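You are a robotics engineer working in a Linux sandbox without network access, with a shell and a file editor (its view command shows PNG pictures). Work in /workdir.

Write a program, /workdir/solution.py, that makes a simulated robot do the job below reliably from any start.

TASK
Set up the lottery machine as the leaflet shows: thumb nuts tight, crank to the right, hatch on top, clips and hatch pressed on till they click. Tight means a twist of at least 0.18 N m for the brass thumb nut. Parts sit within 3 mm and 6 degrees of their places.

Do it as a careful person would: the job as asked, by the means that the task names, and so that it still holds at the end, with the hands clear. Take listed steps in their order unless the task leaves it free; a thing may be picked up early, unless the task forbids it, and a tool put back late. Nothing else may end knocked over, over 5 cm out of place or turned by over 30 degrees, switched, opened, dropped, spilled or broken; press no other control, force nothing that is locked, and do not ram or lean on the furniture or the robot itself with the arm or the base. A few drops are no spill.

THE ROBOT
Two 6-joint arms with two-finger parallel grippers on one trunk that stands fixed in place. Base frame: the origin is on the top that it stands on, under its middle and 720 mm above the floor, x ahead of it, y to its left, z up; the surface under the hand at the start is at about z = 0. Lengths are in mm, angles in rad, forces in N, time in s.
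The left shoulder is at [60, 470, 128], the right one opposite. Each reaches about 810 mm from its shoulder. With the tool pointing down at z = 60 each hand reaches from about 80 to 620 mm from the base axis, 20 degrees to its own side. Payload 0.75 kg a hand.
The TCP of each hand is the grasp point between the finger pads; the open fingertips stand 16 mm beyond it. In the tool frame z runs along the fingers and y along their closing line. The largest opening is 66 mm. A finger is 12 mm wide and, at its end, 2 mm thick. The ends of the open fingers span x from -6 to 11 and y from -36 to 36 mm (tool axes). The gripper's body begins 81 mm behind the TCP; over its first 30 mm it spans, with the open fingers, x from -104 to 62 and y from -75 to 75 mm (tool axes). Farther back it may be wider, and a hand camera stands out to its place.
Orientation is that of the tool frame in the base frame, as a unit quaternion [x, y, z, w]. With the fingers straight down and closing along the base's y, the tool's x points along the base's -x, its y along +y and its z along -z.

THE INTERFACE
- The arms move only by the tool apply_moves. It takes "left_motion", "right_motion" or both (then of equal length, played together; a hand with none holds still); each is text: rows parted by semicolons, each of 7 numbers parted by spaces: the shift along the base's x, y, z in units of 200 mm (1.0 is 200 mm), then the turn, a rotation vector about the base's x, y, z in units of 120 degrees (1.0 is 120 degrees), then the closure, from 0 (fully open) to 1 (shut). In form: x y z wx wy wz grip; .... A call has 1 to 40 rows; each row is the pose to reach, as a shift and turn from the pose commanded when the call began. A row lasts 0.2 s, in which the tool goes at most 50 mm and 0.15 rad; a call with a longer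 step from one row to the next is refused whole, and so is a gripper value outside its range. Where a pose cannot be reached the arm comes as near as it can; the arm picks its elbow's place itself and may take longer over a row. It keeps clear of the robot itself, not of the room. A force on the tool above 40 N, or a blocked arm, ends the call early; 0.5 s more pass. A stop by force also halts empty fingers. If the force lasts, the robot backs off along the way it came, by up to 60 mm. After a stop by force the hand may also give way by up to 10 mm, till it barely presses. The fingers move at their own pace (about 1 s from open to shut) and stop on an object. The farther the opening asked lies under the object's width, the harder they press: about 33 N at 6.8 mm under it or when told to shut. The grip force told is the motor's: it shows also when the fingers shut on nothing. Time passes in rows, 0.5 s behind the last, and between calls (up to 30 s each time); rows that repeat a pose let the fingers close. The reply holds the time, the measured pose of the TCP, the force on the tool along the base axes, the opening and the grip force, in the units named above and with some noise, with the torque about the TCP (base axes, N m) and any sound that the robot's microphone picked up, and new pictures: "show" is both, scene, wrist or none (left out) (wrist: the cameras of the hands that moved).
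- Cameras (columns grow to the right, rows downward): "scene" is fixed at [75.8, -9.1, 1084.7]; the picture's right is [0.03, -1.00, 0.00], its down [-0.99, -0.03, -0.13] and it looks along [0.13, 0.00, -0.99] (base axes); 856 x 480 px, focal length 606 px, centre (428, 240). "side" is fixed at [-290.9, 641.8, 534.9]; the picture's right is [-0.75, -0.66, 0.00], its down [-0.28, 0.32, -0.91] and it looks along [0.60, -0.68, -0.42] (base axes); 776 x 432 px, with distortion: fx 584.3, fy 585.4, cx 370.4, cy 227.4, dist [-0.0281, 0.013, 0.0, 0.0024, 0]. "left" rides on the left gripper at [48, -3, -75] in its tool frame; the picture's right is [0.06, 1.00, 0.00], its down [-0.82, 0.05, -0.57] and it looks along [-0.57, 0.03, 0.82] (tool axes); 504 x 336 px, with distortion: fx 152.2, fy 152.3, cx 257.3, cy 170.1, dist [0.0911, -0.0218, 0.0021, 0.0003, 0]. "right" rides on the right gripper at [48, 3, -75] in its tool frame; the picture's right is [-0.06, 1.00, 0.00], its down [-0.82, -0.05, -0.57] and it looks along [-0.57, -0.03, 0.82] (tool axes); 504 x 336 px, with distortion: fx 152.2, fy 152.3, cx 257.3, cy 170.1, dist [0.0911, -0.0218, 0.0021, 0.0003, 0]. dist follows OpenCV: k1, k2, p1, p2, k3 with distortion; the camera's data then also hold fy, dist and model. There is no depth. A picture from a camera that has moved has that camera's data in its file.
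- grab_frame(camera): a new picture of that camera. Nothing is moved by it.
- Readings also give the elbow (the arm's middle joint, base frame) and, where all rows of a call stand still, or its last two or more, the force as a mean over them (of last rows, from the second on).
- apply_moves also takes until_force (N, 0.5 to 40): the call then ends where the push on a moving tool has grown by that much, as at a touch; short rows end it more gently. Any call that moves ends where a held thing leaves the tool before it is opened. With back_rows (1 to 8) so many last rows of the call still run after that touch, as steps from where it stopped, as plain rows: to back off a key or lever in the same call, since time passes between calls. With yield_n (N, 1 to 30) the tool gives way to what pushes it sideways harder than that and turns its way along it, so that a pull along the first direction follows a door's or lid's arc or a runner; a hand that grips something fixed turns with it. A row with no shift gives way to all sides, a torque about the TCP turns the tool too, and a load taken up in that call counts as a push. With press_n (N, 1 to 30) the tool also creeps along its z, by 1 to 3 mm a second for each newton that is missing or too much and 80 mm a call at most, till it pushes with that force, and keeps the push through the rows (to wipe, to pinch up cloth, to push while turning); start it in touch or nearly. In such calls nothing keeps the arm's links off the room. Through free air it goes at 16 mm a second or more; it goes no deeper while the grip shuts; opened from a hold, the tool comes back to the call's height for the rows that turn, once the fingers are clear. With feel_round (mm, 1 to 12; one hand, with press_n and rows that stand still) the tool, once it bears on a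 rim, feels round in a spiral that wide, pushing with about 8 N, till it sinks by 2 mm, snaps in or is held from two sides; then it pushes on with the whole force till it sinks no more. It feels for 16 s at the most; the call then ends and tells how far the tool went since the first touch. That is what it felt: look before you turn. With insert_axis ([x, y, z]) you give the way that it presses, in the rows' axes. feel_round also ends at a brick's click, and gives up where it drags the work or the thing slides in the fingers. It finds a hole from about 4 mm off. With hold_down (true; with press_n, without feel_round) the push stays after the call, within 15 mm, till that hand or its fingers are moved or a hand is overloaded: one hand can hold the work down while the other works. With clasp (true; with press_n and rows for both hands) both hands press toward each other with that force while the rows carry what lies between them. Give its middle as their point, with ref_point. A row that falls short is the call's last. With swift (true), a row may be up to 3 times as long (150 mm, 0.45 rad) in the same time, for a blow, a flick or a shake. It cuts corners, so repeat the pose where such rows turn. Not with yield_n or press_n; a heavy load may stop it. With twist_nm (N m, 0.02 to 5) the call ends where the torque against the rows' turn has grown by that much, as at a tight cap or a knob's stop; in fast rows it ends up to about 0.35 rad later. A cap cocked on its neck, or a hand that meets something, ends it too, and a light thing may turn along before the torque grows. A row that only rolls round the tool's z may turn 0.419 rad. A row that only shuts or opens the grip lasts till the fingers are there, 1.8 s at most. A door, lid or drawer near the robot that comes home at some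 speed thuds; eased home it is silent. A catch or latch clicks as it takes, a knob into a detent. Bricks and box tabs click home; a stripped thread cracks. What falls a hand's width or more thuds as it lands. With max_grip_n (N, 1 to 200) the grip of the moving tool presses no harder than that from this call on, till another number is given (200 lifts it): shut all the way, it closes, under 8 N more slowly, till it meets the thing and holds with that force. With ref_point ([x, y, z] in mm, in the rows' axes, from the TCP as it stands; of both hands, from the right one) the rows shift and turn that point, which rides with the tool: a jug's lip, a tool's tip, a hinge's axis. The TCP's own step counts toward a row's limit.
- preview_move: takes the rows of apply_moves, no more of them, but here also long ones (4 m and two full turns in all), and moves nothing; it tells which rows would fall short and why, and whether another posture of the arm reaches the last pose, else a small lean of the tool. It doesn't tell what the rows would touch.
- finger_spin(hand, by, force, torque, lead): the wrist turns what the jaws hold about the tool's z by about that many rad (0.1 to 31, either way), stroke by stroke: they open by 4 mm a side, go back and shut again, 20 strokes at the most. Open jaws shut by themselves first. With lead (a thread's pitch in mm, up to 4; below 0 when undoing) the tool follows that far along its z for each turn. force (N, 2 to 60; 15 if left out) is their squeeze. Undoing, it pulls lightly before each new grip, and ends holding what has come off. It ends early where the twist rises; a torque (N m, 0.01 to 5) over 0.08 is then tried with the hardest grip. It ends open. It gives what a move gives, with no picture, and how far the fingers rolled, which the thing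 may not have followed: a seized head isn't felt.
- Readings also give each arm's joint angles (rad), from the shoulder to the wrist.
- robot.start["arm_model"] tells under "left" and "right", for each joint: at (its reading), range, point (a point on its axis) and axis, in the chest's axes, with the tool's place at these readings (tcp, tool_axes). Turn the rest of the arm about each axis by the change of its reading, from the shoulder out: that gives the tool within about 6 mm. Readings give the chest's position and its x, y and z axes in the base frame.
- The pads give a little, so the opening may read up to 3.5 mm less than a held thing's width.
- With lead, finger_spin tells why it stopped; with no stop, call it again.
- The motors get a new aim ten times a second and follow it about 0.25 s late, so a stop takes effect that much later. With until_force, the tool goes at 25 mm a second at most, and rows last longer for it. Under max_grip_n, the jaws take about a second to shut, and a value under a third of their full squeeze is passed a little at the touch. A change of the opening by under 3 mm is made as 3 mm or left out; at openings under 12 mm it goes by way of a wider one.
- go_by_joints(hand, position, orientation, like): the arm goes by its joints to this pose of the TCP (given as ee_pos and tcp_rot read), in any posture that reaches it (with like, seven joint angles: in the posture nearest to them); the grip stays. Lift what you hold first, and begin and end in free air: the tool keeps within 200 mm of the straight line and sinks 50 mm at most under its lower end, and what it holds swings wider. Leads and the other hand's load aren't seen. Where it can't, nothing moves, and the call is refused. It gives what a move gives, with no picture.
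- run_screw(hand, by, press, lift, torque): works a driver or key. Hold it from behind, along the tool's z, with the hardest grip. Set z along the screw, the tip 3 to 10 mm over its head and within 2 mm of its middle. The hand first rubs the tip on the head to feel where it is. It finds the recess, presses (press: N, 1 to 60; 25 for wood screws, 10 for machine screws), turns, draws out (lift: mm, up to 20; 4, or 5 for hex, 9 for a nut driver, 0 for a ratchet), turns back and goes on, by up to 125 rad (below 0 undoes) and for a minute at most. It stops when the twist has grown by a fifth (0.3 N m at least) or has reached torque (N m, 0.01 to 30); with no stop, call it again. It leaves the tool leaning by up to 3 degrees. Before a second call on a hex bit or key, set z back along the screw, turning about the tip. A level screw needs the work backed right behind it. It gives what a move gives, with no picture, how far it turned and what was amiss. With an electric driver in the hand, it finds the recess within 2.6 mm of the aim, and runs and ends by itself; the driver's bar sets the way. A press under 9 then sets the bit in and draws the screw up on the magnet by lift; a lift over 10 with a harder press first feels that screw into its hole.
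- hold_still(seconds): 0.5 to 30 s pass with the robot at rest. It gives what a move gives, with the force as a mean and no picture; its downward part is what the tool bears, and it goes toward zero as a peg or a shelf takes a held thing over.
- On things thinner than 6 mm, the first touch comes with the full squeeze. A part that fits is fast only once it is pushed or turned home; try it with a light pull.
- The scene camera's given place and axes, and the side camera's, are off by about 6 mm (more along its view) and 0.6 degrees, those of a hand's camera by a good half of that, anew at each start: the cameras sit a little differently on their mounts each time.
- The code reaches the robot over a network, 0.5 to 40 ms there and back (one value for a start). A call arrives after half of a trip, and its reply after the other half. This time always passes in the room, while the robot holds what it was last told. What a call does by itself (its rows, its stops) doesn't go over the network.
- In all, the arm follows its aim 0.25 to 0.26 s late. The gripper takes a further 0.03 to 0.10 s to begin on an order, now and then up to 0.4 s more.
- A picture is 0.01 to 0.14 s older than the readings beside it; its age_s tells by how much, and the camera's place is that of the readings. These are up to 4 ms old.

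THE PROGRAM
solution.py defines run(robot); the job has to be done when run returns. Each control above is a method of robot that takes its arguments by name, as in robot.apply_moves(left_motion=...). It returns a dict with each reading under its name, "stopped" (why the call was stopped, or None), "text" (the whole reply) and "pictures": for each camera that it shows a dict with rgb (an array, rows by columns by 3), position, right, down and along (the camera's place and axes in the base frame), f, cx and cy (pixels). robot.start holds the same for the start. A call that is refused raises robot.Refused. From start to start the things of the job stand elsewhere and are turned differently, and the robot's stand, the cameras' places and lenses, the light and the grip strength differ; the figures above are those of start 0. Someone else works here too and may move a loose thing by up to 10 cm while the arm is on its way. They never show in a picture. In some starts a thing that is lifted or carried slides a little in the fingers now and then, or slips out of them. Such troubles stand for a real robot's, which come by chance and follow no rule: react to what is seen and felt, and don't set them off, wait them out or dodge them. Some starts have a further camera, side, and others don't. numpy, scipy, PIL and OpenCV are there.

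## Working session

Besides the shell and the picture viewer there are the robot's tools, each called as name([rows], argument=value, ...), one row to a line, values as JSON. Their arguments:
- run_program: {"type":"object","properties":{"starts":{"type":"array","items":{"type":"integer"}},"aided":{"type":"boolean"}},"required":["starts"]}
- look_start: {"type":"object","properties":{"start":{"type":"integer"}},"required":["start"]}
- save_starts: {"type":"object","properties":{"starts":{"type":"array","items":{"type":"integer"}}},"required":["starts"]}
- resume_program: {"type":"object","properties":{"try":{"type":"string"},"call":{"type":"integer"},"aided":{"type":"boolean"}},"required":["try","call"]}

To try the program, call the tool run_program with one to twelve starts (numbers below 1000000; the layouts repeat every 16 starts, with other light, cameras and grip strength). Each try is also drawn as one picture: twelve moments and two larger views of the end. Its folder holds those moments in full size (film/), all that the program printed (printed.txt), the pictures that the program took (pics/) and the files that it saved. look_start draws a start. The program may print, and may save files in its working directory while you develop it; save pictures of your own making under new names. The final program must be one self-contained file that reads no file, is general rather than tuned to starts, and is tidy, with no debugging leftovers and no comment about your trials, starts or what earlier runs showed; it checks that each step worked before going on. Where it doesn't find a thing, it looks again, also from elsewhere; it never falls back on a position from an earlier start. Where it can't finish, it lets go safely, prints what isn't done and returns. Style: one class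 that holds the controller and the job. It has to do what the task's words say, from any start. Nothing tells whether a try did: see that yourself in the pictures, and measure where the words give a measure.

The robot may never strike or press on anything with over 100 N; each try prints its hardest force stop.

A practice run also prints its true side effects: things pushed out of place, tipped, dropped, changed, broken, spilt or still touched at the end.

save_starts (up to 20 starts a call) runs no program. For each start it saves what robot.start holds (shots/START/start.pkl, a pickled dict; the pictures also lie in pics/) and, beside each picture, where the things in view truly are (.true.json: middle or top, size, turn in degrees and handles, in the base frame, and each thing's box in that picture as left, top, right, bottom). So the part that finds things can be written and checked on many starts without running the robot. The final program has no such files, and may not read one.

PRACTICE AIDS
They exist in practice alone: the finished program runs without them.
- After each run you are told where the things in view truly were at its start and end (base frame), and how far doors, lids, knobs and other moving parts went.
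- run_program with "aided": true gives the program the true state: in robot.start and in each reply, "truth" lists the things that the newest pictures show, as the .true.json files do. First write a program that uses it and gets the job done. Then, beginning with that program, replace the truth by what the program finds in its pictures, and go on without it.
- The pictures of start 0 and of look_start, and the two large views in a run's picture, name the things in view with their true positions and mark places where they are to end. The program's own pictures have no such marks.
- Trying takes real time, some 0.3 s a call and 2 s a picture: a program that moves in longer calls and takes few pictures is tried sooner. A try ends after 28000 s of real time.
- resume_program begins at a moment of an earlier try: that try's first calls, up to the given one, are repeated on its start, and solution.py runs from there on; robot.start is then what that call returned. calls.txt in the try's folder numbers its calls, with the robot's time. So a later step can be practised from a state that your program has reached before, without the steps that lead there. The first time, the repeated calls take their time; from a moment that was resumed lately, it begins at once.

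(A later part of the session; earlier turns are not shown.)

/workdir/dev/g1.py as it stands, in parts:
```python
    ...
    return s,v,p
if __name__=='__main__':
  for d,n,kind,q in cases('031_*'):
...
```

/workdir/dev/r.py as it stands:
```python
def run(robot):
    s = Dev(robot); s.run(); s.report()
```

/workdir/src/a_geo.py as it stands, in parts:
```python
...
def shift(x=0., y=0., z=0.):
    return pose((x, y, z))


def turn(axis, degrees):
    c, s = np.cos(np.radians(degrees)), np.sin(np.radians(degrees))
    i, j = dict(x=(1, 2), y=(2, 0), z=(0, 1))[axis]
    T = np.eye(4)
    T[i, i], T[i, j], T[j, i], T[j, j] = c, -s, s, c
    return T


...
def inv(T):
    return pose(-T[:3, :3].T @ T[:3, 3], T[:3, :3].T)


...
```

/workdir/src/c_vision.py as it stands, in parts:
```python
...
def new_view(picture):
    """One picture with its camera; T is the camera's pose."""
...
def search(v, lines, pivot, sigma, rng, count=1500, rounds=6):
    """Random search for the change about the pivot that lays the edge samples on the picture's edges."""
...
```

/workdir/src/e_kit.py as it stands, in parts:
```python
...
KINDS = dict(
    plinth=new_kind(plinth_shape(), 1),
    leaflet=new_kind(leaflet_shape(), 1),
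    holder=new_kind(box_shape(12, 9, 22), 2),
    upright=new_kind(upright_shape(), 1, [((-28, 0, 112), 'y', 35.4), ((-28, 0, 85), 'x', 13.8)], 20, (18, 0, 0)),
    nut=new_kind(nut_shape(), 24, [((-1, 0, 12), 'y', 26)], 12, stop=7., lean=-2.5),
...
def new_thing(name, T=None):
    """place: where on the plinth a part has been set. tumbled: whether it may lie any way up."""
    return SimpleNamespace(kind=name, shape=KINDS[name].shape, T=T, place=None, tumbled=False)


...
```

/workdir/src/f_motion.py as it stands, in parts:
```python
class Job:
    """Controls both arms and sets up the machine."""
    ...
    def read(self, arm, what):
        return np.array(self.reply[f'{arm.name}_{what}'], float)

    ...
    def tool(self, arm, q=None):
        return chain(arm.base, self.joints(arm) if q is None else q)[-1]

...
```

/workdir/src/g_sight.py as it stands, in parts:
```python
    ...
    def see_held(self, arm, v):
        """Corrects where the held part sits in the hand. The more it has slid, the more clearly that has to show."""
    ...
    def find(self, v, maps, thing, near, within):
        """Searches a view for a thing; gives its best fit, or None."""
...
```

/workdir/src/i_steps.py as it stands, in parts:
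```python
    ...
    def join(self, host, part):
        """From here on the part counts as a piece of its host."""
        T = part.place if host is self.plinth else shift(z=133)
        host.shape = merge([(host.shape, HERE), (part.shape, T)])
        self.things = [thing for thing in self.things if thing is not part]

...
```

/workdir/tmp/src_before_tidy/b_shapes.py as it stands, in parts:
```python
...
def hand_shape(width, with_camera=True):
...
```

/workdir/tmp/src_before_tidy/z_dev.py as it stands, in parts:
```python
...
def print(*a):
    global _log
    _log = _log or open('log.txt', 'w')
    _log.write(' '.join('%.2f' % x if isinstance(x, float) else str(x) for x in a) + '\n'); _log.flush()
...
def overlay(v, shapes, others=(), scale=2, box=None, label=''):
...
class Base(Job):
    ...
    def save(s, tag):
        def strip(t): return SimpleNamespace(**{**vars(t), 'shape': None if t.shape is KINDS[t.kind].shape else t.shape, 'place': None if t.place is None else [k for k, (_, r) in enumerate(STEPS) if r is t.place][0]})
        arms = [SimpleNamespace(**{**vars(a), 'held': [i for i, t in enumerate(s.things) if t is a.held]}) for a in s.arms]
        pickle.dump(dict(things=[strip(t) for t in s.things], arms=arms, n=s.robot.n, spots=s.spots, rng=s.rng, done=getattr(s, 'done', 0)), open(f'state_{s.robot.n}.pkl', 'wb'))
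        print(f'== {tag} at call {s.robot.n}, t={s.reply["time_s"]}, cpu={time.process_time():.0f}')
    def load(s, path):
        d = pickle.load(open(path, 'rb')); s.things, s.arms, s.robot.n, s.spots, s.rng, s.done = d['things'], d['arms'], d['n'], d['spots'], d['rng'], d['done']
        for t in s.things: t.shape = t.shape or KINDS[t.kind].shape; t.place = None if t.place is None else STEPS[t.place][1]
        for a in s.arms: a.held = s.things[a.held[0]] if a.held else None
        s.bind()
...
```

```bash
cd /workdir/tmp; rm -f m.png; python3 - <<'EOF'
from PIL import Image, ImageDraw
names=[670,678,683,685,695,700,718,747,773]
W=Image.new('RGB',(504*3,336*3))
for k,n in enumerate(names):
    im=Image.open(f'../runs/045_start126/pics/{n}_right.png').convert('RGB').rotate(180); ImageDraw.Draw(im).text((4,4),str(n),fill=(255,255,0)); W.paste(im,(504*(k%3),336*(k//3)))
W.save('m.png')
EOF
ls -la m.png; grep -h -A14 "plan sign" ../runs/040_start110/log.txt ../runs/036_start94/log.txt | cut -c1-150 | head -50
```

```text
-rw-r--r-- 1 agent agent 2191361 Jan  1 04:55 m.png
  plan sign [ 365. -401.    8.    0.    0.   90.] right lean 20 cost 1.3 final 0.2s
   spot 1205 sign q 0.35 by [-1.5  0.3 -8.2  0.1 -0.   0.5]
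   see 1214 plinth score 0.50 n 218 change [-0.7  0.3  0.9  0.2  0.1  0.2]
   see 1219 plinth score 0.50 n 224 change [-0.3  0.4  0.2  0.1  0.1  0. ]
   down 1224 [-2.2 -0.9 24.2] F [4.6 9.8 7.4] w 6.9
  FELT 1225 None
   down 1225 [-4.2 -2.8 21. ] F [ 1.2 -2.4  7.5] w 6.9
   see 1227 plinth score 0.55 n 229 change [ 0.4 -0.8  1.   0.1  0.1  0. ]
   see 1232 plinth score 0.53 n 233 change [-0.2  0.9  0.3  0.   0.1 -0. ]
   see 1237 plinth score 0.48 n 232 change [-0.4  0.3  0.1  0.   0.1  0.1]
   see 1242 plinth score 0.51 n 220 change [ 0.2  0.1 -0.3 -0.1  0.1 -0. ]
   see 1247 plinth score 0.50 n 227 change [-0.2 -0.1 -0.1 -0.   0.2 -0. ]
   down 1252 [-5.5 -1.3 25.6] F [0.8 0.1 7.7] w 6.8
  FELT 1253 None
   down 1253 [-3.4 -3.1 22.4] F [-3.7 -8.  10.1] w 6.9
--
  plan sign [ 388. -395.   -0.   -0.    0.   89.] right lean 20 cost 1.6 final 0.2s
   spot 663 sign q 0.41 by [-2.4 -0.3  7.9  0.  -0.1  0.4]
   spot 665 sign q 0.50 by [ 1.2 27.7 -9.4 20.3 -0.5  1.4]
   spot 668 sign q 0.50 by [ -0.4 -28.8   1.4 -20.2   0.6  -1.8]
   spot 671 sign q 0.42 by [-0.1  5.1  0.2 -0.1 -0.1 -0.1]
   see 676 sign* score 0.52 n 96 change [ 0.3 -0.1 -3.4 -0.  -0.2  0. ]
   see 679 sign* score 0.52 n 96 change [ 0.3  0.3 -2.1  0.2 -0.2  0.3]
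   see 679 plinth score 0.68 n 237 change [-0.6 -0.2 -0.2 -0.   0.1 -0. ]
   see 684 sign* score 0.55 n 97 change [ 0.3  0.2 -3.4  0.2 -0.3  0.1]
   see 684 plinth score 0.66 n 250 change [ 0.4 -0.2 -0.3  0.  -0.  -0. ]
   see 688 sign* score 0.58 n 97 change [ 0.1  0.1 -0.7 -0.  -0.   0. ]
   see 688 plinth score 0.65 n 256 change [-0.3  0.8 -0.1 -0.  -0.   0.1]
   down 693 [-0.5  0.1 19. ] F [-0.8  0.  -0.9] w 6.8
   down 694 [ 0.1  0.  11.8] F [ 0.9  0.7 -0.6] w 6.8
   down 695 [ 0.1 -0.6  5.1] F [3.6 5.  0.8] w 6.8
```

View /workdir/tmp/m.png

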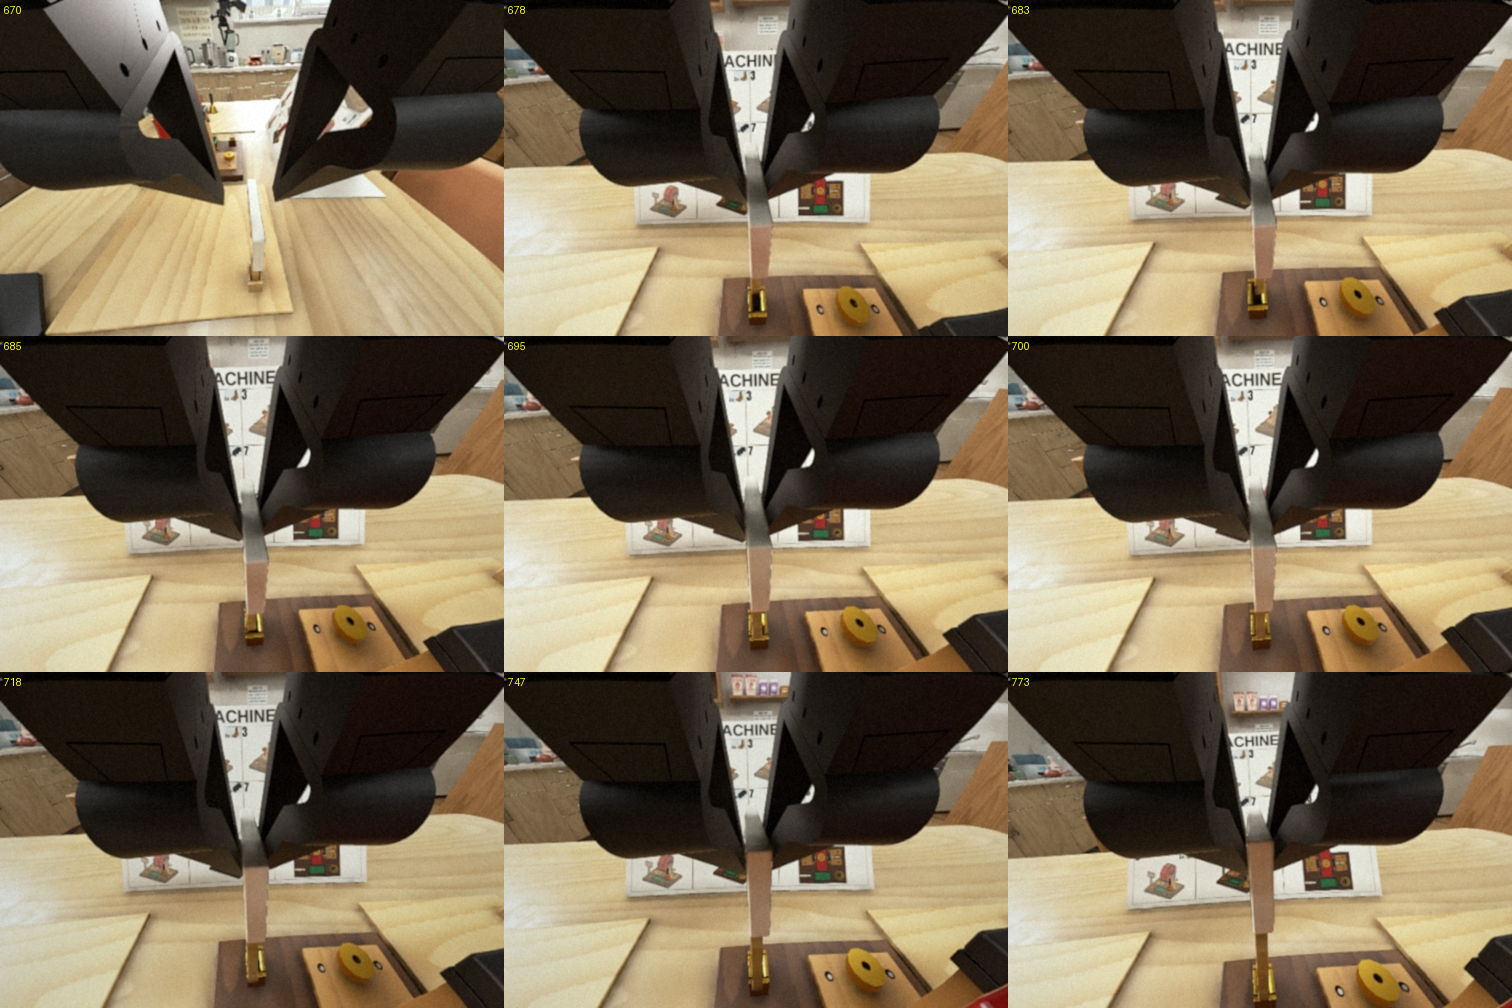

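```bash
cd /workdir; python3 - <<'EOF'
import glob,re
for r in sorted(glob.glob('runs/03[1-6]_*')+glob.glob('runs/040_*')+glob.glob('runs/043_*')):
    try: t=open(r+'/log.txt').read()
    except: continue
    i=t.find('plan sign')
    if i<0: continue
    j=t.find('== sign',i); s=t[i:j]
    d=re.findall(r'down \d+ \[([^\]]*)\]',s)
    print(r[5:],int(r.split('start')[1])%16,re.search(r'\] (.*?) cost (\S+)',s).group(0)[2:],'felt',s.count('FELT'),'looks',len(re.findall(r'see \d+ plinth',s)),'first',' '.join(d[0].split()) if d else '', 'DROP' if 'DROP' in s else '')
EOF
python3 - <<'EOF'
import re
t=open('/workdir/runs/040_start110/log.txt').read(); i=t.find('plan sign'); j=t.find('== sign',i)
print('\n'.join(l[:110] for l in t[i:j].split('\n')[14:60]))
EOF
```

```text
031_start65 1 right lean 20 cost 1.4 felt 0 looks 18 first 0.4 -0.4 17.2 
031_start66 2 right lean 20 cost 1.3 felt 0 looks 3 first -0.5 -0.3 18.4 
031_start67 3 right lean 20 cost 1.3 felt 0 looks 4 first -0.6 0.3 19.7 
031_start69 5 right lean 20 cost 1.4 felt 0 looks 9 first 1.9 -1.9 17.7 
031_start71 7 right lean 30 cost 2.4 felt 0 looks 5 first -0.3 0.4 15.7 
031_start72 8 right lean 20 cost 1.3 felt 0 looks 6 first -1.3 0.2 17.5 
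031_start78 14 right lean 20 cost 1.3 felt 0 looks 12 first -1.9 -1.6 24.9 
036_start80 0 right lean 20 cost 1.4 felt 0 looks 4 first -0.3 0.4 18.6 
036_start83 3 right lean 20 cost 1.4 felt 0 looks 3 first -0.8 -0.2 18.9 
036_start84 4 right lean 20 cost 1.5 felt 0 looks 3 first 0. 0.7 18.1 
036_start87 7 right lean 30 cost 2.2 felt 0 looks 3 first -1. 0.6 15. 
036_start89 9 right lean 20 cost 1.4 felt 0 looks 3 first -1. -0.1 18.1 
036_start90 10 right lean 30 cost 1.5 felt 0 looks 4 first 0. -0.1 18.3 
036_start91 11 right lean 20 cost 1.5 felt 0 looks 3 first -0.2 0.8 19.1 
036_start92 12 right lean 20 cost 1.3 felt 0 looks 3 first -0.4 -0.4 18.7 
036_start93 13 right lean 20 cost 1.4 felt 0 looks 5 first -1. 0.1 18.3 
036_start94 14 right lean 20 cost 1.6 felt 0 looks 4 first -0.5 0.1 19. 
040_start100 4 right lean 20 cost 1.5 felt 0 looks 3 first 0.1 0.2 18.8 DROP
040_start101 5 right lean 20 cost 1.3 felt 0 looks 4 first -1. 1.1 18.2 
040_start102 6 right lean 20 cost 1.5 felt 0 looks 3 first 0.3 -1.7 18.8 DROP
040_start103 7 right lean 30 cost 2.3 felt 0 looks 5 first -0.3 0.9 19.2 DROP
040_start105 9 right lean 20 cost 1.4 felt 0 looks 3 first -0.3 -0.4 18.9 
040_start106 10 right lean 30 cost 1.4 felt 0 looks 3 first 0.3 -0.3 18.8 
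040_start110 14 right lean 20 cost 1.3 felt 3 looks 10 first -2.2 -0.9 24.2 
040_start98 2 right lean 20 cost 1.5 felt 0 looks 3 first -0. -0.6 19.3 
040_start99 3 right lean 20 cost 1.3 felt 0 looks 6 first -1.3 -0.5 17.5 
043_start107 11 right lean 20 cost 1.3 felt 0 looks 3 first -0.5 -0.6 17.1 
043_start108 12 right lean 20 cost 1.4 felt 0 looks 3 first 0.6 -0.5 18. 
   down 1253 [-3.4 -3.1 22.4] F [-3.7 -8.  10.1] w 6.9
   see 1255 plinth score 0.53 n 225 change [ 0.5 -0.5  0.7  0.1  0.1  0. ]
   see 1260 plinth score 0.51 n 242 change [-0.4  0.   0.1  0.   0.1 -0.1]
   down 1263 [-0.8 -4.  27.1] F [ 2.5  3.8 18. ] w 7.0
  FELT 1264 ): it sank and bears again, or is held from two side
   down 1264 [ 6.6 -2.2  2.2] F [-0.9 -3.1 -0.5] w 6.9
   see 1267 plinth score 0.53 n 242 change [ 0.3  0.4 -0.1 -0.   0.   0. ]
   see 1267 sign score 0.49 n 98 change [ 0.2  1.2  0.5  0.2 -0.1  0.5]
  SITS sign [-0.2 -1.2  0.5 -0.2  0.1  0.5] [('upright', [190.0, -145.0, 84.0], 179.0, 0), ('upright', [327.0,
```

```bash
cd /workdir; ./mk dev/x4.py dev/r.py; cd tmp; cat ../dev/vw.py; for r in 043_start108 036_start94 040_start110 031_start78; do python3 - $r <<'EOF'
import re,sys
t=open(f'/workdir/runs/{sys.argv[1]}/log.txt').read(); i=t.find('plan sign'); j=t.find('== sign',i)
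print(sys.argv[1], re.findall(r'see (\d+) plinth',t[i:j]), re.findall(r'spot (\d+) sign q (\S+) by (\[.*\])',t[i:j]))
EOF
done
```

```text
"""vw.py run out cols scale crop(x0,y0,x1,y1|-) overlay(0/1) calls... : wrist looks, upside down"""
import sys; sys.path[:0]=['/workdir','/workdir/dev']
from solution import *
from builtins import print
run,out,cols,scale,crop,ov=sys.argv[1:7]; cols=int(cols); scale=float(scale)
box=None if crop=='-' else tuple(map(int,crop.split(',')))
ims=[]
for c in sys.argv[7:]:
    r=run
    if ':' in c: r,c=c.split(':')
    d=pickle.load(open(f'/workdir/runs/{r}/v_{int(c):04d}.pkl','rb')); v=new_view(d['picture']); v.T=d['T']
    hand=[(hand_shape(round(d['width']),False),d['tool'])]
    shapes=[]
    if ov=='1':
        if d['held']: shapes.append((KINDS[d['held'][0]].shape,d['tool']@d['held'][1]))
        P=[T for k,T in d['things'] if k=='plinth'][0]
        if not any(k=='upright' for k,T in d['things']): shapes.append((merge([(KINDS['plinth'].shape,HERE)]+[(KINDS['upright'].shape,rel) for _,rel in STEPS[:2]]),P))
        shapes+=[(KINDS[k].shape,T) for k,T in d['things'] if k=='drum']
    ims.append(overlay(v,shapes,hand,scale,box,label=f'{r[-2:]}:{c}'))
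w,h=ims[0].size; M=Image.new('RGB',(w*cols,h*-(-len(ims)//cols)))
for k,im in enumerate(ims): M.paste(im,(k%cols*w,k//cols*h))
M.save(out)
043_start108 ['594', '599', '610'] [('587', '0.32', '[-0.4  4.3 -8.1  0.  -0.   0.7]')]
036_start94 ['679', '684', '688', '699'] [('663', '0.41', '[-2.4 -0.3  7.9  0.  -0.1  0.4]'), ('665', '0.50', '[ 1.2 27.7 -9.4 20.3 -0.5  1.4]'), ('668', '0.50', '[ -0.4 -28.8   1.4 -20.2   0.6  -1.8]'), ('671', '0.42', '[-0.1  5.1  0.2 -0.1 -0.1 -0.1]')]
040_start110 ['1214', '1219', '1227', '1232', '1237', '1242', '1247', '1255', '1260', '1267'] [('1205', '0.35', '[-1.5  0.3 -8.2  0.1 -0.   0.5]')]
031_start78 ['745', '749', '754', '761', '766', '768', '771', '776', '783', '788', '791', '802'] [('737', '0.35', '[-1.5  6.6  0.1  0.  -0.1  0.1]')]
```

```bash
cd /workdir/tmp; rm -f m.png; python3 ../dev/vw.py 043_start108 m.png 6 2.6 205,0,305,215 1 594 599 036_start94:679 036_start94:688 040_start110:1214 040_start110:1219; ls -la m.png
```

```text
-rw-r--r-- 1 agent agent 613388 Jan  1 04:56 m.png
```

View /workdir/tmp/m.png

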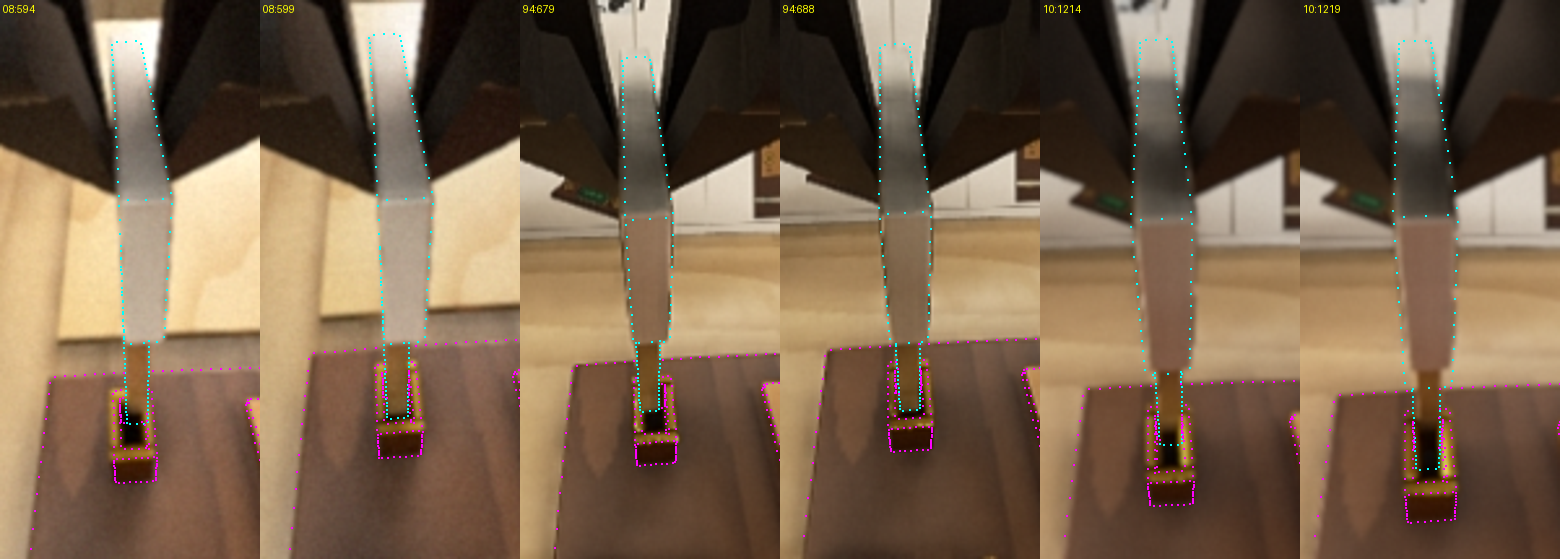

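```bash
cd /workdir; python3 - <<'EOF'
import re,glob
for r in ('040_start100','040_start102','040_start103'):
    t=open(f'runs/{r}/log.txt').read(); i=t.find('plan sign'); j=t.find('== sign',i)
    print('##',r); print('\n'.join(l[:150] for l in t[i:j].split('\n') if re.search(r'plan|DROP|spot|recovered|^sign|SITS|FELT',l)))
print()
for r in sorted(glob.glob('runs/036_*')+glob.glob('runs/040_*')+glob.glob('runs/043_*')):
    t=open(r+'/log.txt').read(); i=t.find('plan sign'); j=t.find('== sign',i)
    if i>0: print(r[5:], re.search(r'plan sign (\[.*?\])',t[i:j]).group(1), re.findall(r'spot \d+ sign q (\S+) by (\[.*\])',t[i:j])[:1])
EOF
cat dev/h4.py | head -40
```

```text
## 040_start100
plan sign [ 395. -406.    8.    0.   -0.   90.] right lean 20 cost 1.5 final 0.4s
   spot 593 sign q 0.40 by [-1.   0.2 -0.   0.  -0.1 -0.8]
  DROP sign 598 [ 394. -406.   33.   -0.   -0.   89.]
sign: the right hand was stopped
  recovered 604 [('ze sign', [385.0, -400.0, 78.0], -90.0, 0)]
  plan sign [ 394. -405.    0.   -0.   -0.   89.] right lean 20 cost 1.5 final 0.4s
   spot 607 sign q 0.51 by [ 0.6 -4.5  0.1 -0.   0.5  0.6]
  SITS sign [ 0.1  1.4 -0.   0.5  0.  -0. ] [('upright', [337.0, 6.0, 84.0], 88.0, 0), ('upright', [332.0, -130.0, 84.0], -92.0, 0), ('ry drum', [333.
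## 040_start102
plan sign [ 372. -517.   10.   -6.    1.   90.] right lean 20 cost 1.5 final 0.4s
   spot 701 sign q 0.34 by [ 0.4  3.2 -9.3  4.3  2.8 -0.1]
   spot 704 sign q 0.54 by [-1.4 -5.   8.1  0.1 -0.2  0.2]
  DROP sign 708 [ 366. -511.   30.    0.   -0.  -90.]
sign: the right hand was stopped
sign: there is no room to set the sign down
   spot 719 sign q 0.48 by [ 52.6  46.6  10.4   6.4 -10.6  94.9]
   spot 721 sign q 0.45 by [-0.4 -1.5 -1.   3.9  2.5 -0.4]
  recovered 722 [('ze sign', [390.0, -502.0, 78.0], -85.0, 0)]
  plan sign [ 371. -513.    8.   -0.    0.   95.] right lean 20 cost 1.5 final 0.4s
   spot 725 sign q 0.40 by [-0.2  6.7 -8.1 -0.  -0.1  0.3]
   spot 727 sign q 0.38 by [ 0.2 -0.7 -0.   0.   0.   0.1]
  SITS sign [ 0.3 -1.9  0.1 -0.3  0.3  0.5] [('upright', [329.0, -94.0, 84.0], 85.0, 0), ('upright', [317.0, -230.0, 84.0], -95.0, 0), ('ry drum', [32
## 040_start103
plan sign [ 386. -276.    8.    0.   -0.   90.] right lean 30 cost 2.3 final 0.3s
   spot 563 sign q 0.35 by [ 1.6 -1.2  0.   0.  -0.2 -0.6]
  DROP sign 568 [ 388. -277.   30.   -0.   -0.   90.]
sign: the right hand was stopped
  recovered 574 [('ze sign', [385.0, -300.0, 78.0], -91.0, 0)]
  plan sign [ 389. -277.    0.   -0.   -1.   90.] right lean 30 cost 2.3 final 0.2s
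   spot 577 sign q 0.53 by [-0.2 -9.9  0.1 -0.3  0.6 -0.3]
  SITS sign [ 0.5 -1.3  0.2 -0.6 -0.3 -0.5] [('upright', [318.0, 106.0, 84.0], 84.0, 0), ('upright', [304.0, -29.0, 84.0], -96.0, 0), ('ry drum', [309

036_start80 [ 398. -403.    1.   -4.   -1.   90.] [('0.28', '[-5.1  4.8 -1.1  1.9  2.6  0.3]')]
036_start83 [ 405. -410.    1.   -4.   -1.   90.] [('0.25', '[-6.1  3.9  6.9  2.4  3.1 -0.3]')]
036_start84 [ 386. -398.    8.    0.    0.   91.] [('0.48', '[-1.2  8.2 -8.1  0.   0.   0.1]')]
036_start87 [ 374. -295.    0.    0.    0.   90.] [('0.40', '[ 0.   3.2  8.1 -0.  -0.1 -0.1]')]
036_start89 [ 396. -413.    8.   -0.    0.   90.] [('0.41', '[ 4.   9.7 -8.   0.   0.1 -0.4]')]
036_start90 [ 383. -362.    0.    0.    0.   91.] [('0.29', '[-3.7  0.3  8.1 -0.  -0.  -1. ]')]
036_start91 [ 385. -398.    1.   -3.   -0.   90.] [('0.35', '[-7.7 -0.3 -0.7  2.   2.3 -0.4]')]
036_start92 [ 375. -414.    0.    0.    0.   90.] [('0.33', '[-0.2 -2.   8.1  0.1 -0.  -0.5]')]
036_start93 [ 382. -403.    8.    0.    0.   90.] [('0.43', '[-1.9 32.3 -6.5 17.7  0.9  0.3]')]
036_start94 [ 388. -395.   -0.   -0.    0.   89.] [('0.41', '[-2.4 -0.3  7.9  0.  -0.1  0.4]')]
040_start100 [ 395. -406.    8.    0.   -0.   90.] [('0.40', '[-1.   0.2 -0.   0.  -0.1 -0.8]')]
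040_start101 [ 388. -400.    0.   -0.   -0.   90.] [('0.49', '[-0.3  7.8  8.4  3.8  0.1  0.6]')]
040_start102 [ 372. -517.   10.   -6.    1.   90.] [('0.34', '[ 0.4  3.2 -9.3  4.3  2.8 -0.1]')]
040_start103 [ 386. -276.    8.    0.   -0.   90.] [('0.35', '[ 1.6 -1.2  0.   0.  -0.2 -0.6]')]
040_start105 [ 391. -397.    0.   -0.   -0.   90.] [('0.25', '[ 0.9  4.3  8.1 -0.  -0.   0.6]')]
040_start106 [ 389. -346.    0.    0.    0.   90.] [('0.37', '[-4.7  4.9  5.4  4.5 -0.  -0. ]')]
040_start110 [ 365. -401.    8.    0.    0.   90.] [('0.35', '[-1.5  0.3 -8.2  0.1 -0.   0.5]')]
040_start98 [ 387. -415.   -0.   -0.    0.   91.] [('0.31', '[-6.   6.2  8.3  0.  -0.  -0.9]')]
040_start99 [ 382. -393.    0.   -0.    0.   91.] [('0.30', '[-4.9  3.9  0.   0.  -0.1 -1.2]')]
043_start107 [ 396. -399.    0.    0.   -0.   90.] [('0.33', '[-6.7  3.7  0.1 -0.1 -0.1 -0.3]')]
043_start108 [ 380. -387.    8.    0.    0.   90.] [('0.32', '[-0.4  4.3 -8.1  0.  -0.   0.7]')]
"""in-hand tracking of one run over a range of calls"""
import sys; sys.path[:0]=['/workdir','/workdir/dev','/workdir/tmp']
import glob, importlib, collections
from builtins import print
M=importlib.import_module('solution'); globals().update({k:v for k,v in vars(M).items() if not k.startswith('__') and k!='print'})
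class R:
    start=pickle.load(open('/workdir/shots/7/start.pkl','rb')); Refused=KeyError
ims=[]; d0='/workdir/runs/'+sys.argv[1]; lo,hi=map(int,sys.argv[2:4])
s=Job(R()); arm=s.arms[0]; seq=[]
for f in sorted(glob.glob(d0+'/v_*.pkl')):
    if not lo<=int(f[-8:-4])<=hi: continue
    d=pickle.load(open(f,'rb'))
    if not d['held']: seq=[]; continue
    kind=d['held'][0]
    if not seq: arm.hold=d['held'][1]
    s.things=[new_thing(k,T) for k,T in d['things'] if k not in('plinth',kind,'upright','drum')]; arm.held=new_thing(kind)
    v=new_view(d['picture']); v.T,v.tool=d['T'],d['tool']; v.robot=[(hand_shape(round(d['width']),False),v.tool)]
    before=arm.hold
    q=s.see_held(arm,v); seq.append(1)
    jump=put(arm.hold,KINDS[kind].key)-put(before,KINDS[kind].key)
    print(f[-30:],kind,len(seq),'score %.2f n %d'%(q.score,q.count),jump.round(1),six(arm.hold@inv(before))[3:].round(1), 'w',d['width'])
    ims.append(overlay(v,[(arm.held.shape,v.tool@arm.hold)],v.robot,2.5,(160,60,360,240),f[-22:]))
W=4; w,h=ims[0].size; M=Image.new('RGB',(w*W,h*((len(ims)+W-1)//W)))
for k,im in enumerate(ims): M.paste(im,(k%W*w,k//W*h))
M.save('m.png')
```

```bash
cd /workdir; cat > dev/h5.py <<'EOF'
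"""in-hand tracking of the sign from disturbed first guesses: h5.py weight"""
import sys; sys.path[:0]=['/workdir','/workdir/dev','/workdir/tmp']
import glob, importlib
M=importlib.import_module('solution'); globals().update({k:v for k,v in vars(M).items() if not k.startswith('__') and k!='print'})
class R:
    start=pickle.load(open('/workdir/shots/7/start.pkl','rb')); Refused=KeyError
def seqs():
    try: return pickle.load(open('/workdir/tmp/signseq.pkl','rb'))
    except FileNotFoundError: pass
    out={}
    for r in sorted(glob.glob('/workdir/runs/03[136]_*')+glob.glob('/workdir/runs/04[03]_*')):
        try: t=open(r+'/log.txt').read()
        except: continue
        import re
        i=t.find('plan sign'); 
        if i<0: continue
        lo=int(re.search(r'spot (\d+)',t[i:]).group(1)); seq=[]; pick=None
        for f in sorted(glob.glob(r+'/v_*.pkl')):
            if int(f[-8:-4])<lo: continue
            d=pickle.load(open(f,'rb'))
            if d['held'] and d['held'][0]=='sign': seq.append(d)
            elif seq: break
            else: pick=d
        if len(seq)>=3: out[r.split('/')[-1]]=(pick,seq[:4])
    pickle.dump(out,open('/workdir/tmp/signseq.pkl','wb')); return out
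def view(d):
    v=new_view(d['picture']); v.T,v.tool=d['T'],d['tool']; v.robot=[(hand_shape(round(d['width']),False),v.tool)]; return v
def track(s,views,hold):
    arm=s.arms[0]; s.things=[]; arm.held=new_thing('sign'); arm.hold=hold
    for v in views: q=s.see_held(arm,v)
    return arm.hold,q
if __name__=='__main__':
    w=int(sys.argv[1]); sh=KINDS['sign'].shape
    sh.edges=np.vstack([sh.edges]+[sh.edges[np.abs(sh.edges[:,4])>.9]]*w)
    s=Job(R()); ims=[]; allerr=[]; rng=np.random.default_rng(0)
    for name,(pick,seq) in seqs().items():
        ref=seq[-1]['held'][1]; views=[view(d) for d in seq]; errs=[]
        starts=[seq[0]['held'][1]]+[ref@shift(rng.normal()*4,0,125+rng.normal()*3)@turn('y',rng.normal()*2)@shift(z=-125) for _ in range(4)]
        for h in starts:
            h2,q=track(s,views,h); errs.append((inv(ref)@h2)[[0,2],3])
            if h is starts[0]: ims.append(overlay(views[-1],[(sh,views[-1].tool@h2)],views[-1].robot,1.7,(225,20,295,215),name[-6:]))
        errs=np.array(errs); allerr.append(errs-np.median(errs,0))
        print(name,'pick off',(inv(ref)@starts[0]@shift(z=125))[[0,2],3].round()-(0,125),'x',errs[:,0].round(1),'z',errs[:,1].round(1),'%.2f'%q.score)
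    a=np.abs(np.vstack(allerr)); print('spread: >1.2',(a[:,0]>1.2).mean(),'z>2',(a[:,1]>2).mean())
    W=13; w,h=ims[0].size; M=Image.new('RGB',(w*W,h*((len(ims)+W-1)//W)))
    for k,im in enumerate(ims): M.paste(im,(k%W*w,k//W*h))
    M.save(f'm{sys.argv[1]}.png')
EOF
cd tmp; time python3 ../dev/h5.py 0 | cut -c1-130 > o0.txt; python3 ../dev/h5.py 3 | cut -c1-130 > o3.txt; cat o0.txt o3.txt | sed -E 's/ +/ /g'
```

```text
031_start65 pick off [-0. 0.] x [0.1 0.1 0.2 0.2 0. ] z [-0.3 -0.3 -0.6 -0.7 -0.1] 0.51
031_start66 pick off [-0. 0.] x [ 0.3 0.3 0.3 -5.1 -4.5] z [-0.1 -0.1 -0.1 -2.1 -3.6] 0.57
031_start67 pick off [-1. 1.] x [-0.1 0. -5.2 -5.3 0.1] z [ 0.6 -0.1 0.3 0.4 -0.1] 0.65
031_start69 pick off [ 2. -3.] x [ 0. -8. -0.7 -1.6 -8.3] z [-0. 4.6 2.2 5. 5.6] 0.59
031_start71 pick off [3. 3.] x [0.8 1.1 1.1 1.1 1.1] z [-3.7 -4. -4. -4. -4.1] 0.61
031_start72 pick off [-1. -1.] x [-0.6 -9.9 -0.6 -0.5 -0.6] z [ 0. -2.6 0.1 0. 0.1] 0.60
031_start78 pick off [12. -7.] x [ 8.9 2.3 -3.1 8. 8. ] z [-2.7 -2.8 -0.2 0.1 0.3] 0.54
036_start80 pick off [ 1. -3.] x [ 0.3 -3.6 -3.6 -0.4 -3.6] z [-1.2 -0.9 -1.1 0.6 -1. ] 0.58
036_start83 pick off [-1. 2.] x [-0.3 0. -0.5 0. -0.1] z [ 0.5 -0.7 1.4 -0.7 -0.1] 0.46
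036_start84 pick off [-1. 1.] x [ 0.1 0.1 0.2 -6.6 -0.2] z [ 0. 0.1 -0.2 -0.1 0.5] 0.53
036_start87 pick off [ 1. -1.] x [-0.3 -0.2 -0.2 -3.8 -5.9] z [0.6 0.4 0.8 1.7 0.8] 0.58
036_start89 pick off [-0. -1.] x [0. 0. 0. 0.2 0.3] z [ 0.2 0.3 0.3 -0.1 -0.7] 0.61
036_start90 pick off [-1. 1.] x [-0.2 3. -0.3 -0.5 4.1] z [-0.7 -0. -0.8 -0.2 -0.5] 0.53
036_start91 pick off [ 1. -2.] x [ 0.1 -0.2 -0.4 -9.7 5. ] z [-0.1 0.5 1.5 -0.6 0.2] 0.57
036_start92 pick off [-0. 1.] x [ 0. -1.9 0. 0.1 -3.2] z [ 0. -0.5 0.1 -0.1 -6.5] 0.58
036_start93 pick off [-0. 1.] x [ 0.7 0.7 -3.8 0.8 -3.7] z [ 0. -0. 0.8 -0. 0.6] 0.61
036_start94 pick off [ 4. -8.] x [-0.2 -0.4 -0.4 -0.6 -0.4] z [0.1 1.1 1.1 1.7 1.2] 0.58
040_start100 pick off [ 5. -6.] x [ 0.1 -0.2 -7.1 -7. -0.3] z [0.1 1.1 1.4 1. 1.2] 0.57
040_start101 pick off [ 0. -1.] x [-0. -0. -4.5 -0.4 -0.1] z [-0. 0. -4.2 0.8 0. ] 0.62
040_start103 pick off [ 4. -7.] x [-5.5 -0.2 -5.5 -0.2 -5.3] z [1.7 0.5 1.7 0.5 1.4] 0.62
040_start105 pick off [ 1. -1.] x [0.2 0.2 0.1 0.2 0.1] z [ 0. 0. 0.2 -0. 0.2] 0.47
040_start106 pick off [ 1. -2.] x [ 0.2 0.1 0.2 -0.3 -0.7] z [ 0. -0.1 -0. 6. 0.1] 0.64
040_start110 pick off [ 6. -7.] x [-0.1 -0.2 -0.2 -0.2 -0.2] z [3.6 3.9 3.9 3.9 3.9] 0.43
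040_start98 pick off [1. 3.] x [0.1 0.2 0.2 0.2 0.2] z [-0. -0.1 -0.1 -0.1 -0.1] 0.53
040_start99 pick off [ 2. -6.] x [3.1 3.1 3.1 3.1 0.6] z [ 0.6 0.4 0.6 0.5 -0.4] 0.49
043_start107 pick off [ 2. -3.] x [ 0.4 0.5 -4.4 0.3 0.3] z [ 0. -0.1 2.9 0.8 0.5] 0.64
043_start108 pick off [ 4. -8.] x [ 1.2 -1.3 1. 1. 1. ] z [0.9 0.7 1.5 1.4 1.5] 0.57
spread: >1.2 0.22962962962962963 z>2 0.07407407407407407
031_start65 pick off [-0. 0.] x [ 0.1 0.1 -0.1 -0.3 -0.1] z [-0.3 -0.3 0.1 0.9 0.3] 0.52
031_start66 pick off [-0. 0.] x [0.1 0.2 0.1 0.2 0.2] z [0. 0.1 0.1 0. 0. ] 0.58
031_start67 pick off [-1. 1.] x [-0.1 0. -0.1 -0. -0.1] z [ 0.7 -0. 0.7 0.5 0.3] 0.51
031_start69 pick off [ 2. -3.] x [ 0.5 -6.8 -6.7 -6.7 -8.5] z [-1.5 0.2 0.2 0.2 6.2] 0.58
031_start71 pick off [3. 3.] x [0.8 0.8 0.8 0.8 1. ] z [-3.6 -3.6 -3.6 -3.7 -4. ] 0.61
031_start72 pick off [-1. -1.] x [-0.6 -0.6 -0.6 -0.6 -0.7] z [0.2 0.1 0.1 0.1 0.3] 0.60
031_start78 pick off [12. -7.] x [-1.4 -1.3 8.6 7.6 8.7] z [-6.6 -6.8 0.8 0.8 0.8] 0.49
036_start80 pick off [ 1. -3.] x [-0.4 -1.4 -3.7 -0.6 -0.5] z [ 0.5 3.8 -0.8 1.3 0.8] 0.58
036_start83 pick off [-1. 2.] x [-0.3 -0.3 -0.3 -0.2 -0.2] z [0.3 0.6 0.3 0.1 0.2] 0.49
036_start84 pick off [-1. 1.] x [ 0. 0. 0. -6.9 0. ] z [0.1 0.2 0.1 1.4 0.2] 0.57
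036_start87 pick off [ 1. -1.] x [-0.1 -0.1 -0.3 -0.3 -6.5] z [0.3 0.3 1.1 1.1 2.4] 0.58
036_start89 pick off [-0. -1.] x [-0. -0. -0.1 -0. 0.2] z [ 0.3 0.3 0.4 0.3 -0.8] 0.56
036_start90 pick off [-1. 1.] x [-0.7 -0.7 -0.6 -0.6 -0.7] z [ 0.1 0.2 0.1 -0. 0. ] 0.58
036_start91 pick off [ 1. -2.] x [-0.3 -6.8 -1.9 -0.4 -0.5] z [ 0.9 -0.2 5.5 1.2 1.6] 0.58
036_start92 pick off [-0. 1.] x [ 0. 0. 0. -2.2 -4.9] z [ 0. 0. 0.1 0.4 -1.1] 0.55
036_start93 pick off [-0. 1.] x [ 0.7 0.8 0.7 -3.8 0.8] z [ 0. -0.1 0. 0.8 -0. ] 0.67
036_start94 pick off [ 4. -8.] x [-0.4 -0.4 -0.5 -0.5 -0.3] z [1.2 0.8 1.2 1.2 0.6] 0.58
040_start100 pick off [ 5. -6.] x [-0.5 -6.7 -0.5 -0.5 -5.4] z [ 2. 0. 2. 2. -4.3] 0.51
040_start101 pick off [ 0. -1.] x [ 5.8 -0.5 -0.5 -0.6 -0.5] z [-0.9 0.5 0.5 0.6 0.5] 0.64
040_start103 pick off [ 4. -7.] x [ -5.4 -0.1 -13.9 -5.4 -5.4] z [1.5 0.5 3.7 1.6 1.6] 0.64
040_start105 pick off [ 1. -1.] x [0.1 0.2 0.1 0.1 0.2] z [0.2 0.1 0.2 0.2 0.2] 0.55
040_start106 pick off [ 1. -2.] x [8.7 0.1 0.1 0.1 0.1] z [-1.6 -0.1 -0.1 -0.1 -0.1] 0.69
040_start110 pick off [ 6. -7.] x [-0.9 11.2 -1.5 1.2 1.2] z [-6. 5.2 -3.8 -0.2 -0.5] 0.43
040_start98 pick off [1. 3.] x [0.2 0.2 0.2 0.2 0.2] z [-0. -0. -0.1 -0. -0. ] 0.56
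040_start99 pick off [ 2. -6.] x [-4.1 3.1 -4. 2.2 -4. ] z [-0.1 0.3 -0.2 3.1 -0.1] 0.48
043_start107 pick off [ 2. -3.] x [ 0.2 0.3 -4.3 0.1 0.1] z [1. 0.3 2.3 1.2 1.2] 0.63
043_start108 pick off [ 4. -8.] x [0.9 0.9 0.9 0.9 0.9] z [1.7 2. 1.8 1.8 1.8] 0.57
spread: >1.2 0.17777777777777778 z>2 0.08148148148148149
real	0m31.596s
user	0m33.997s
sys	0m0.310s
```

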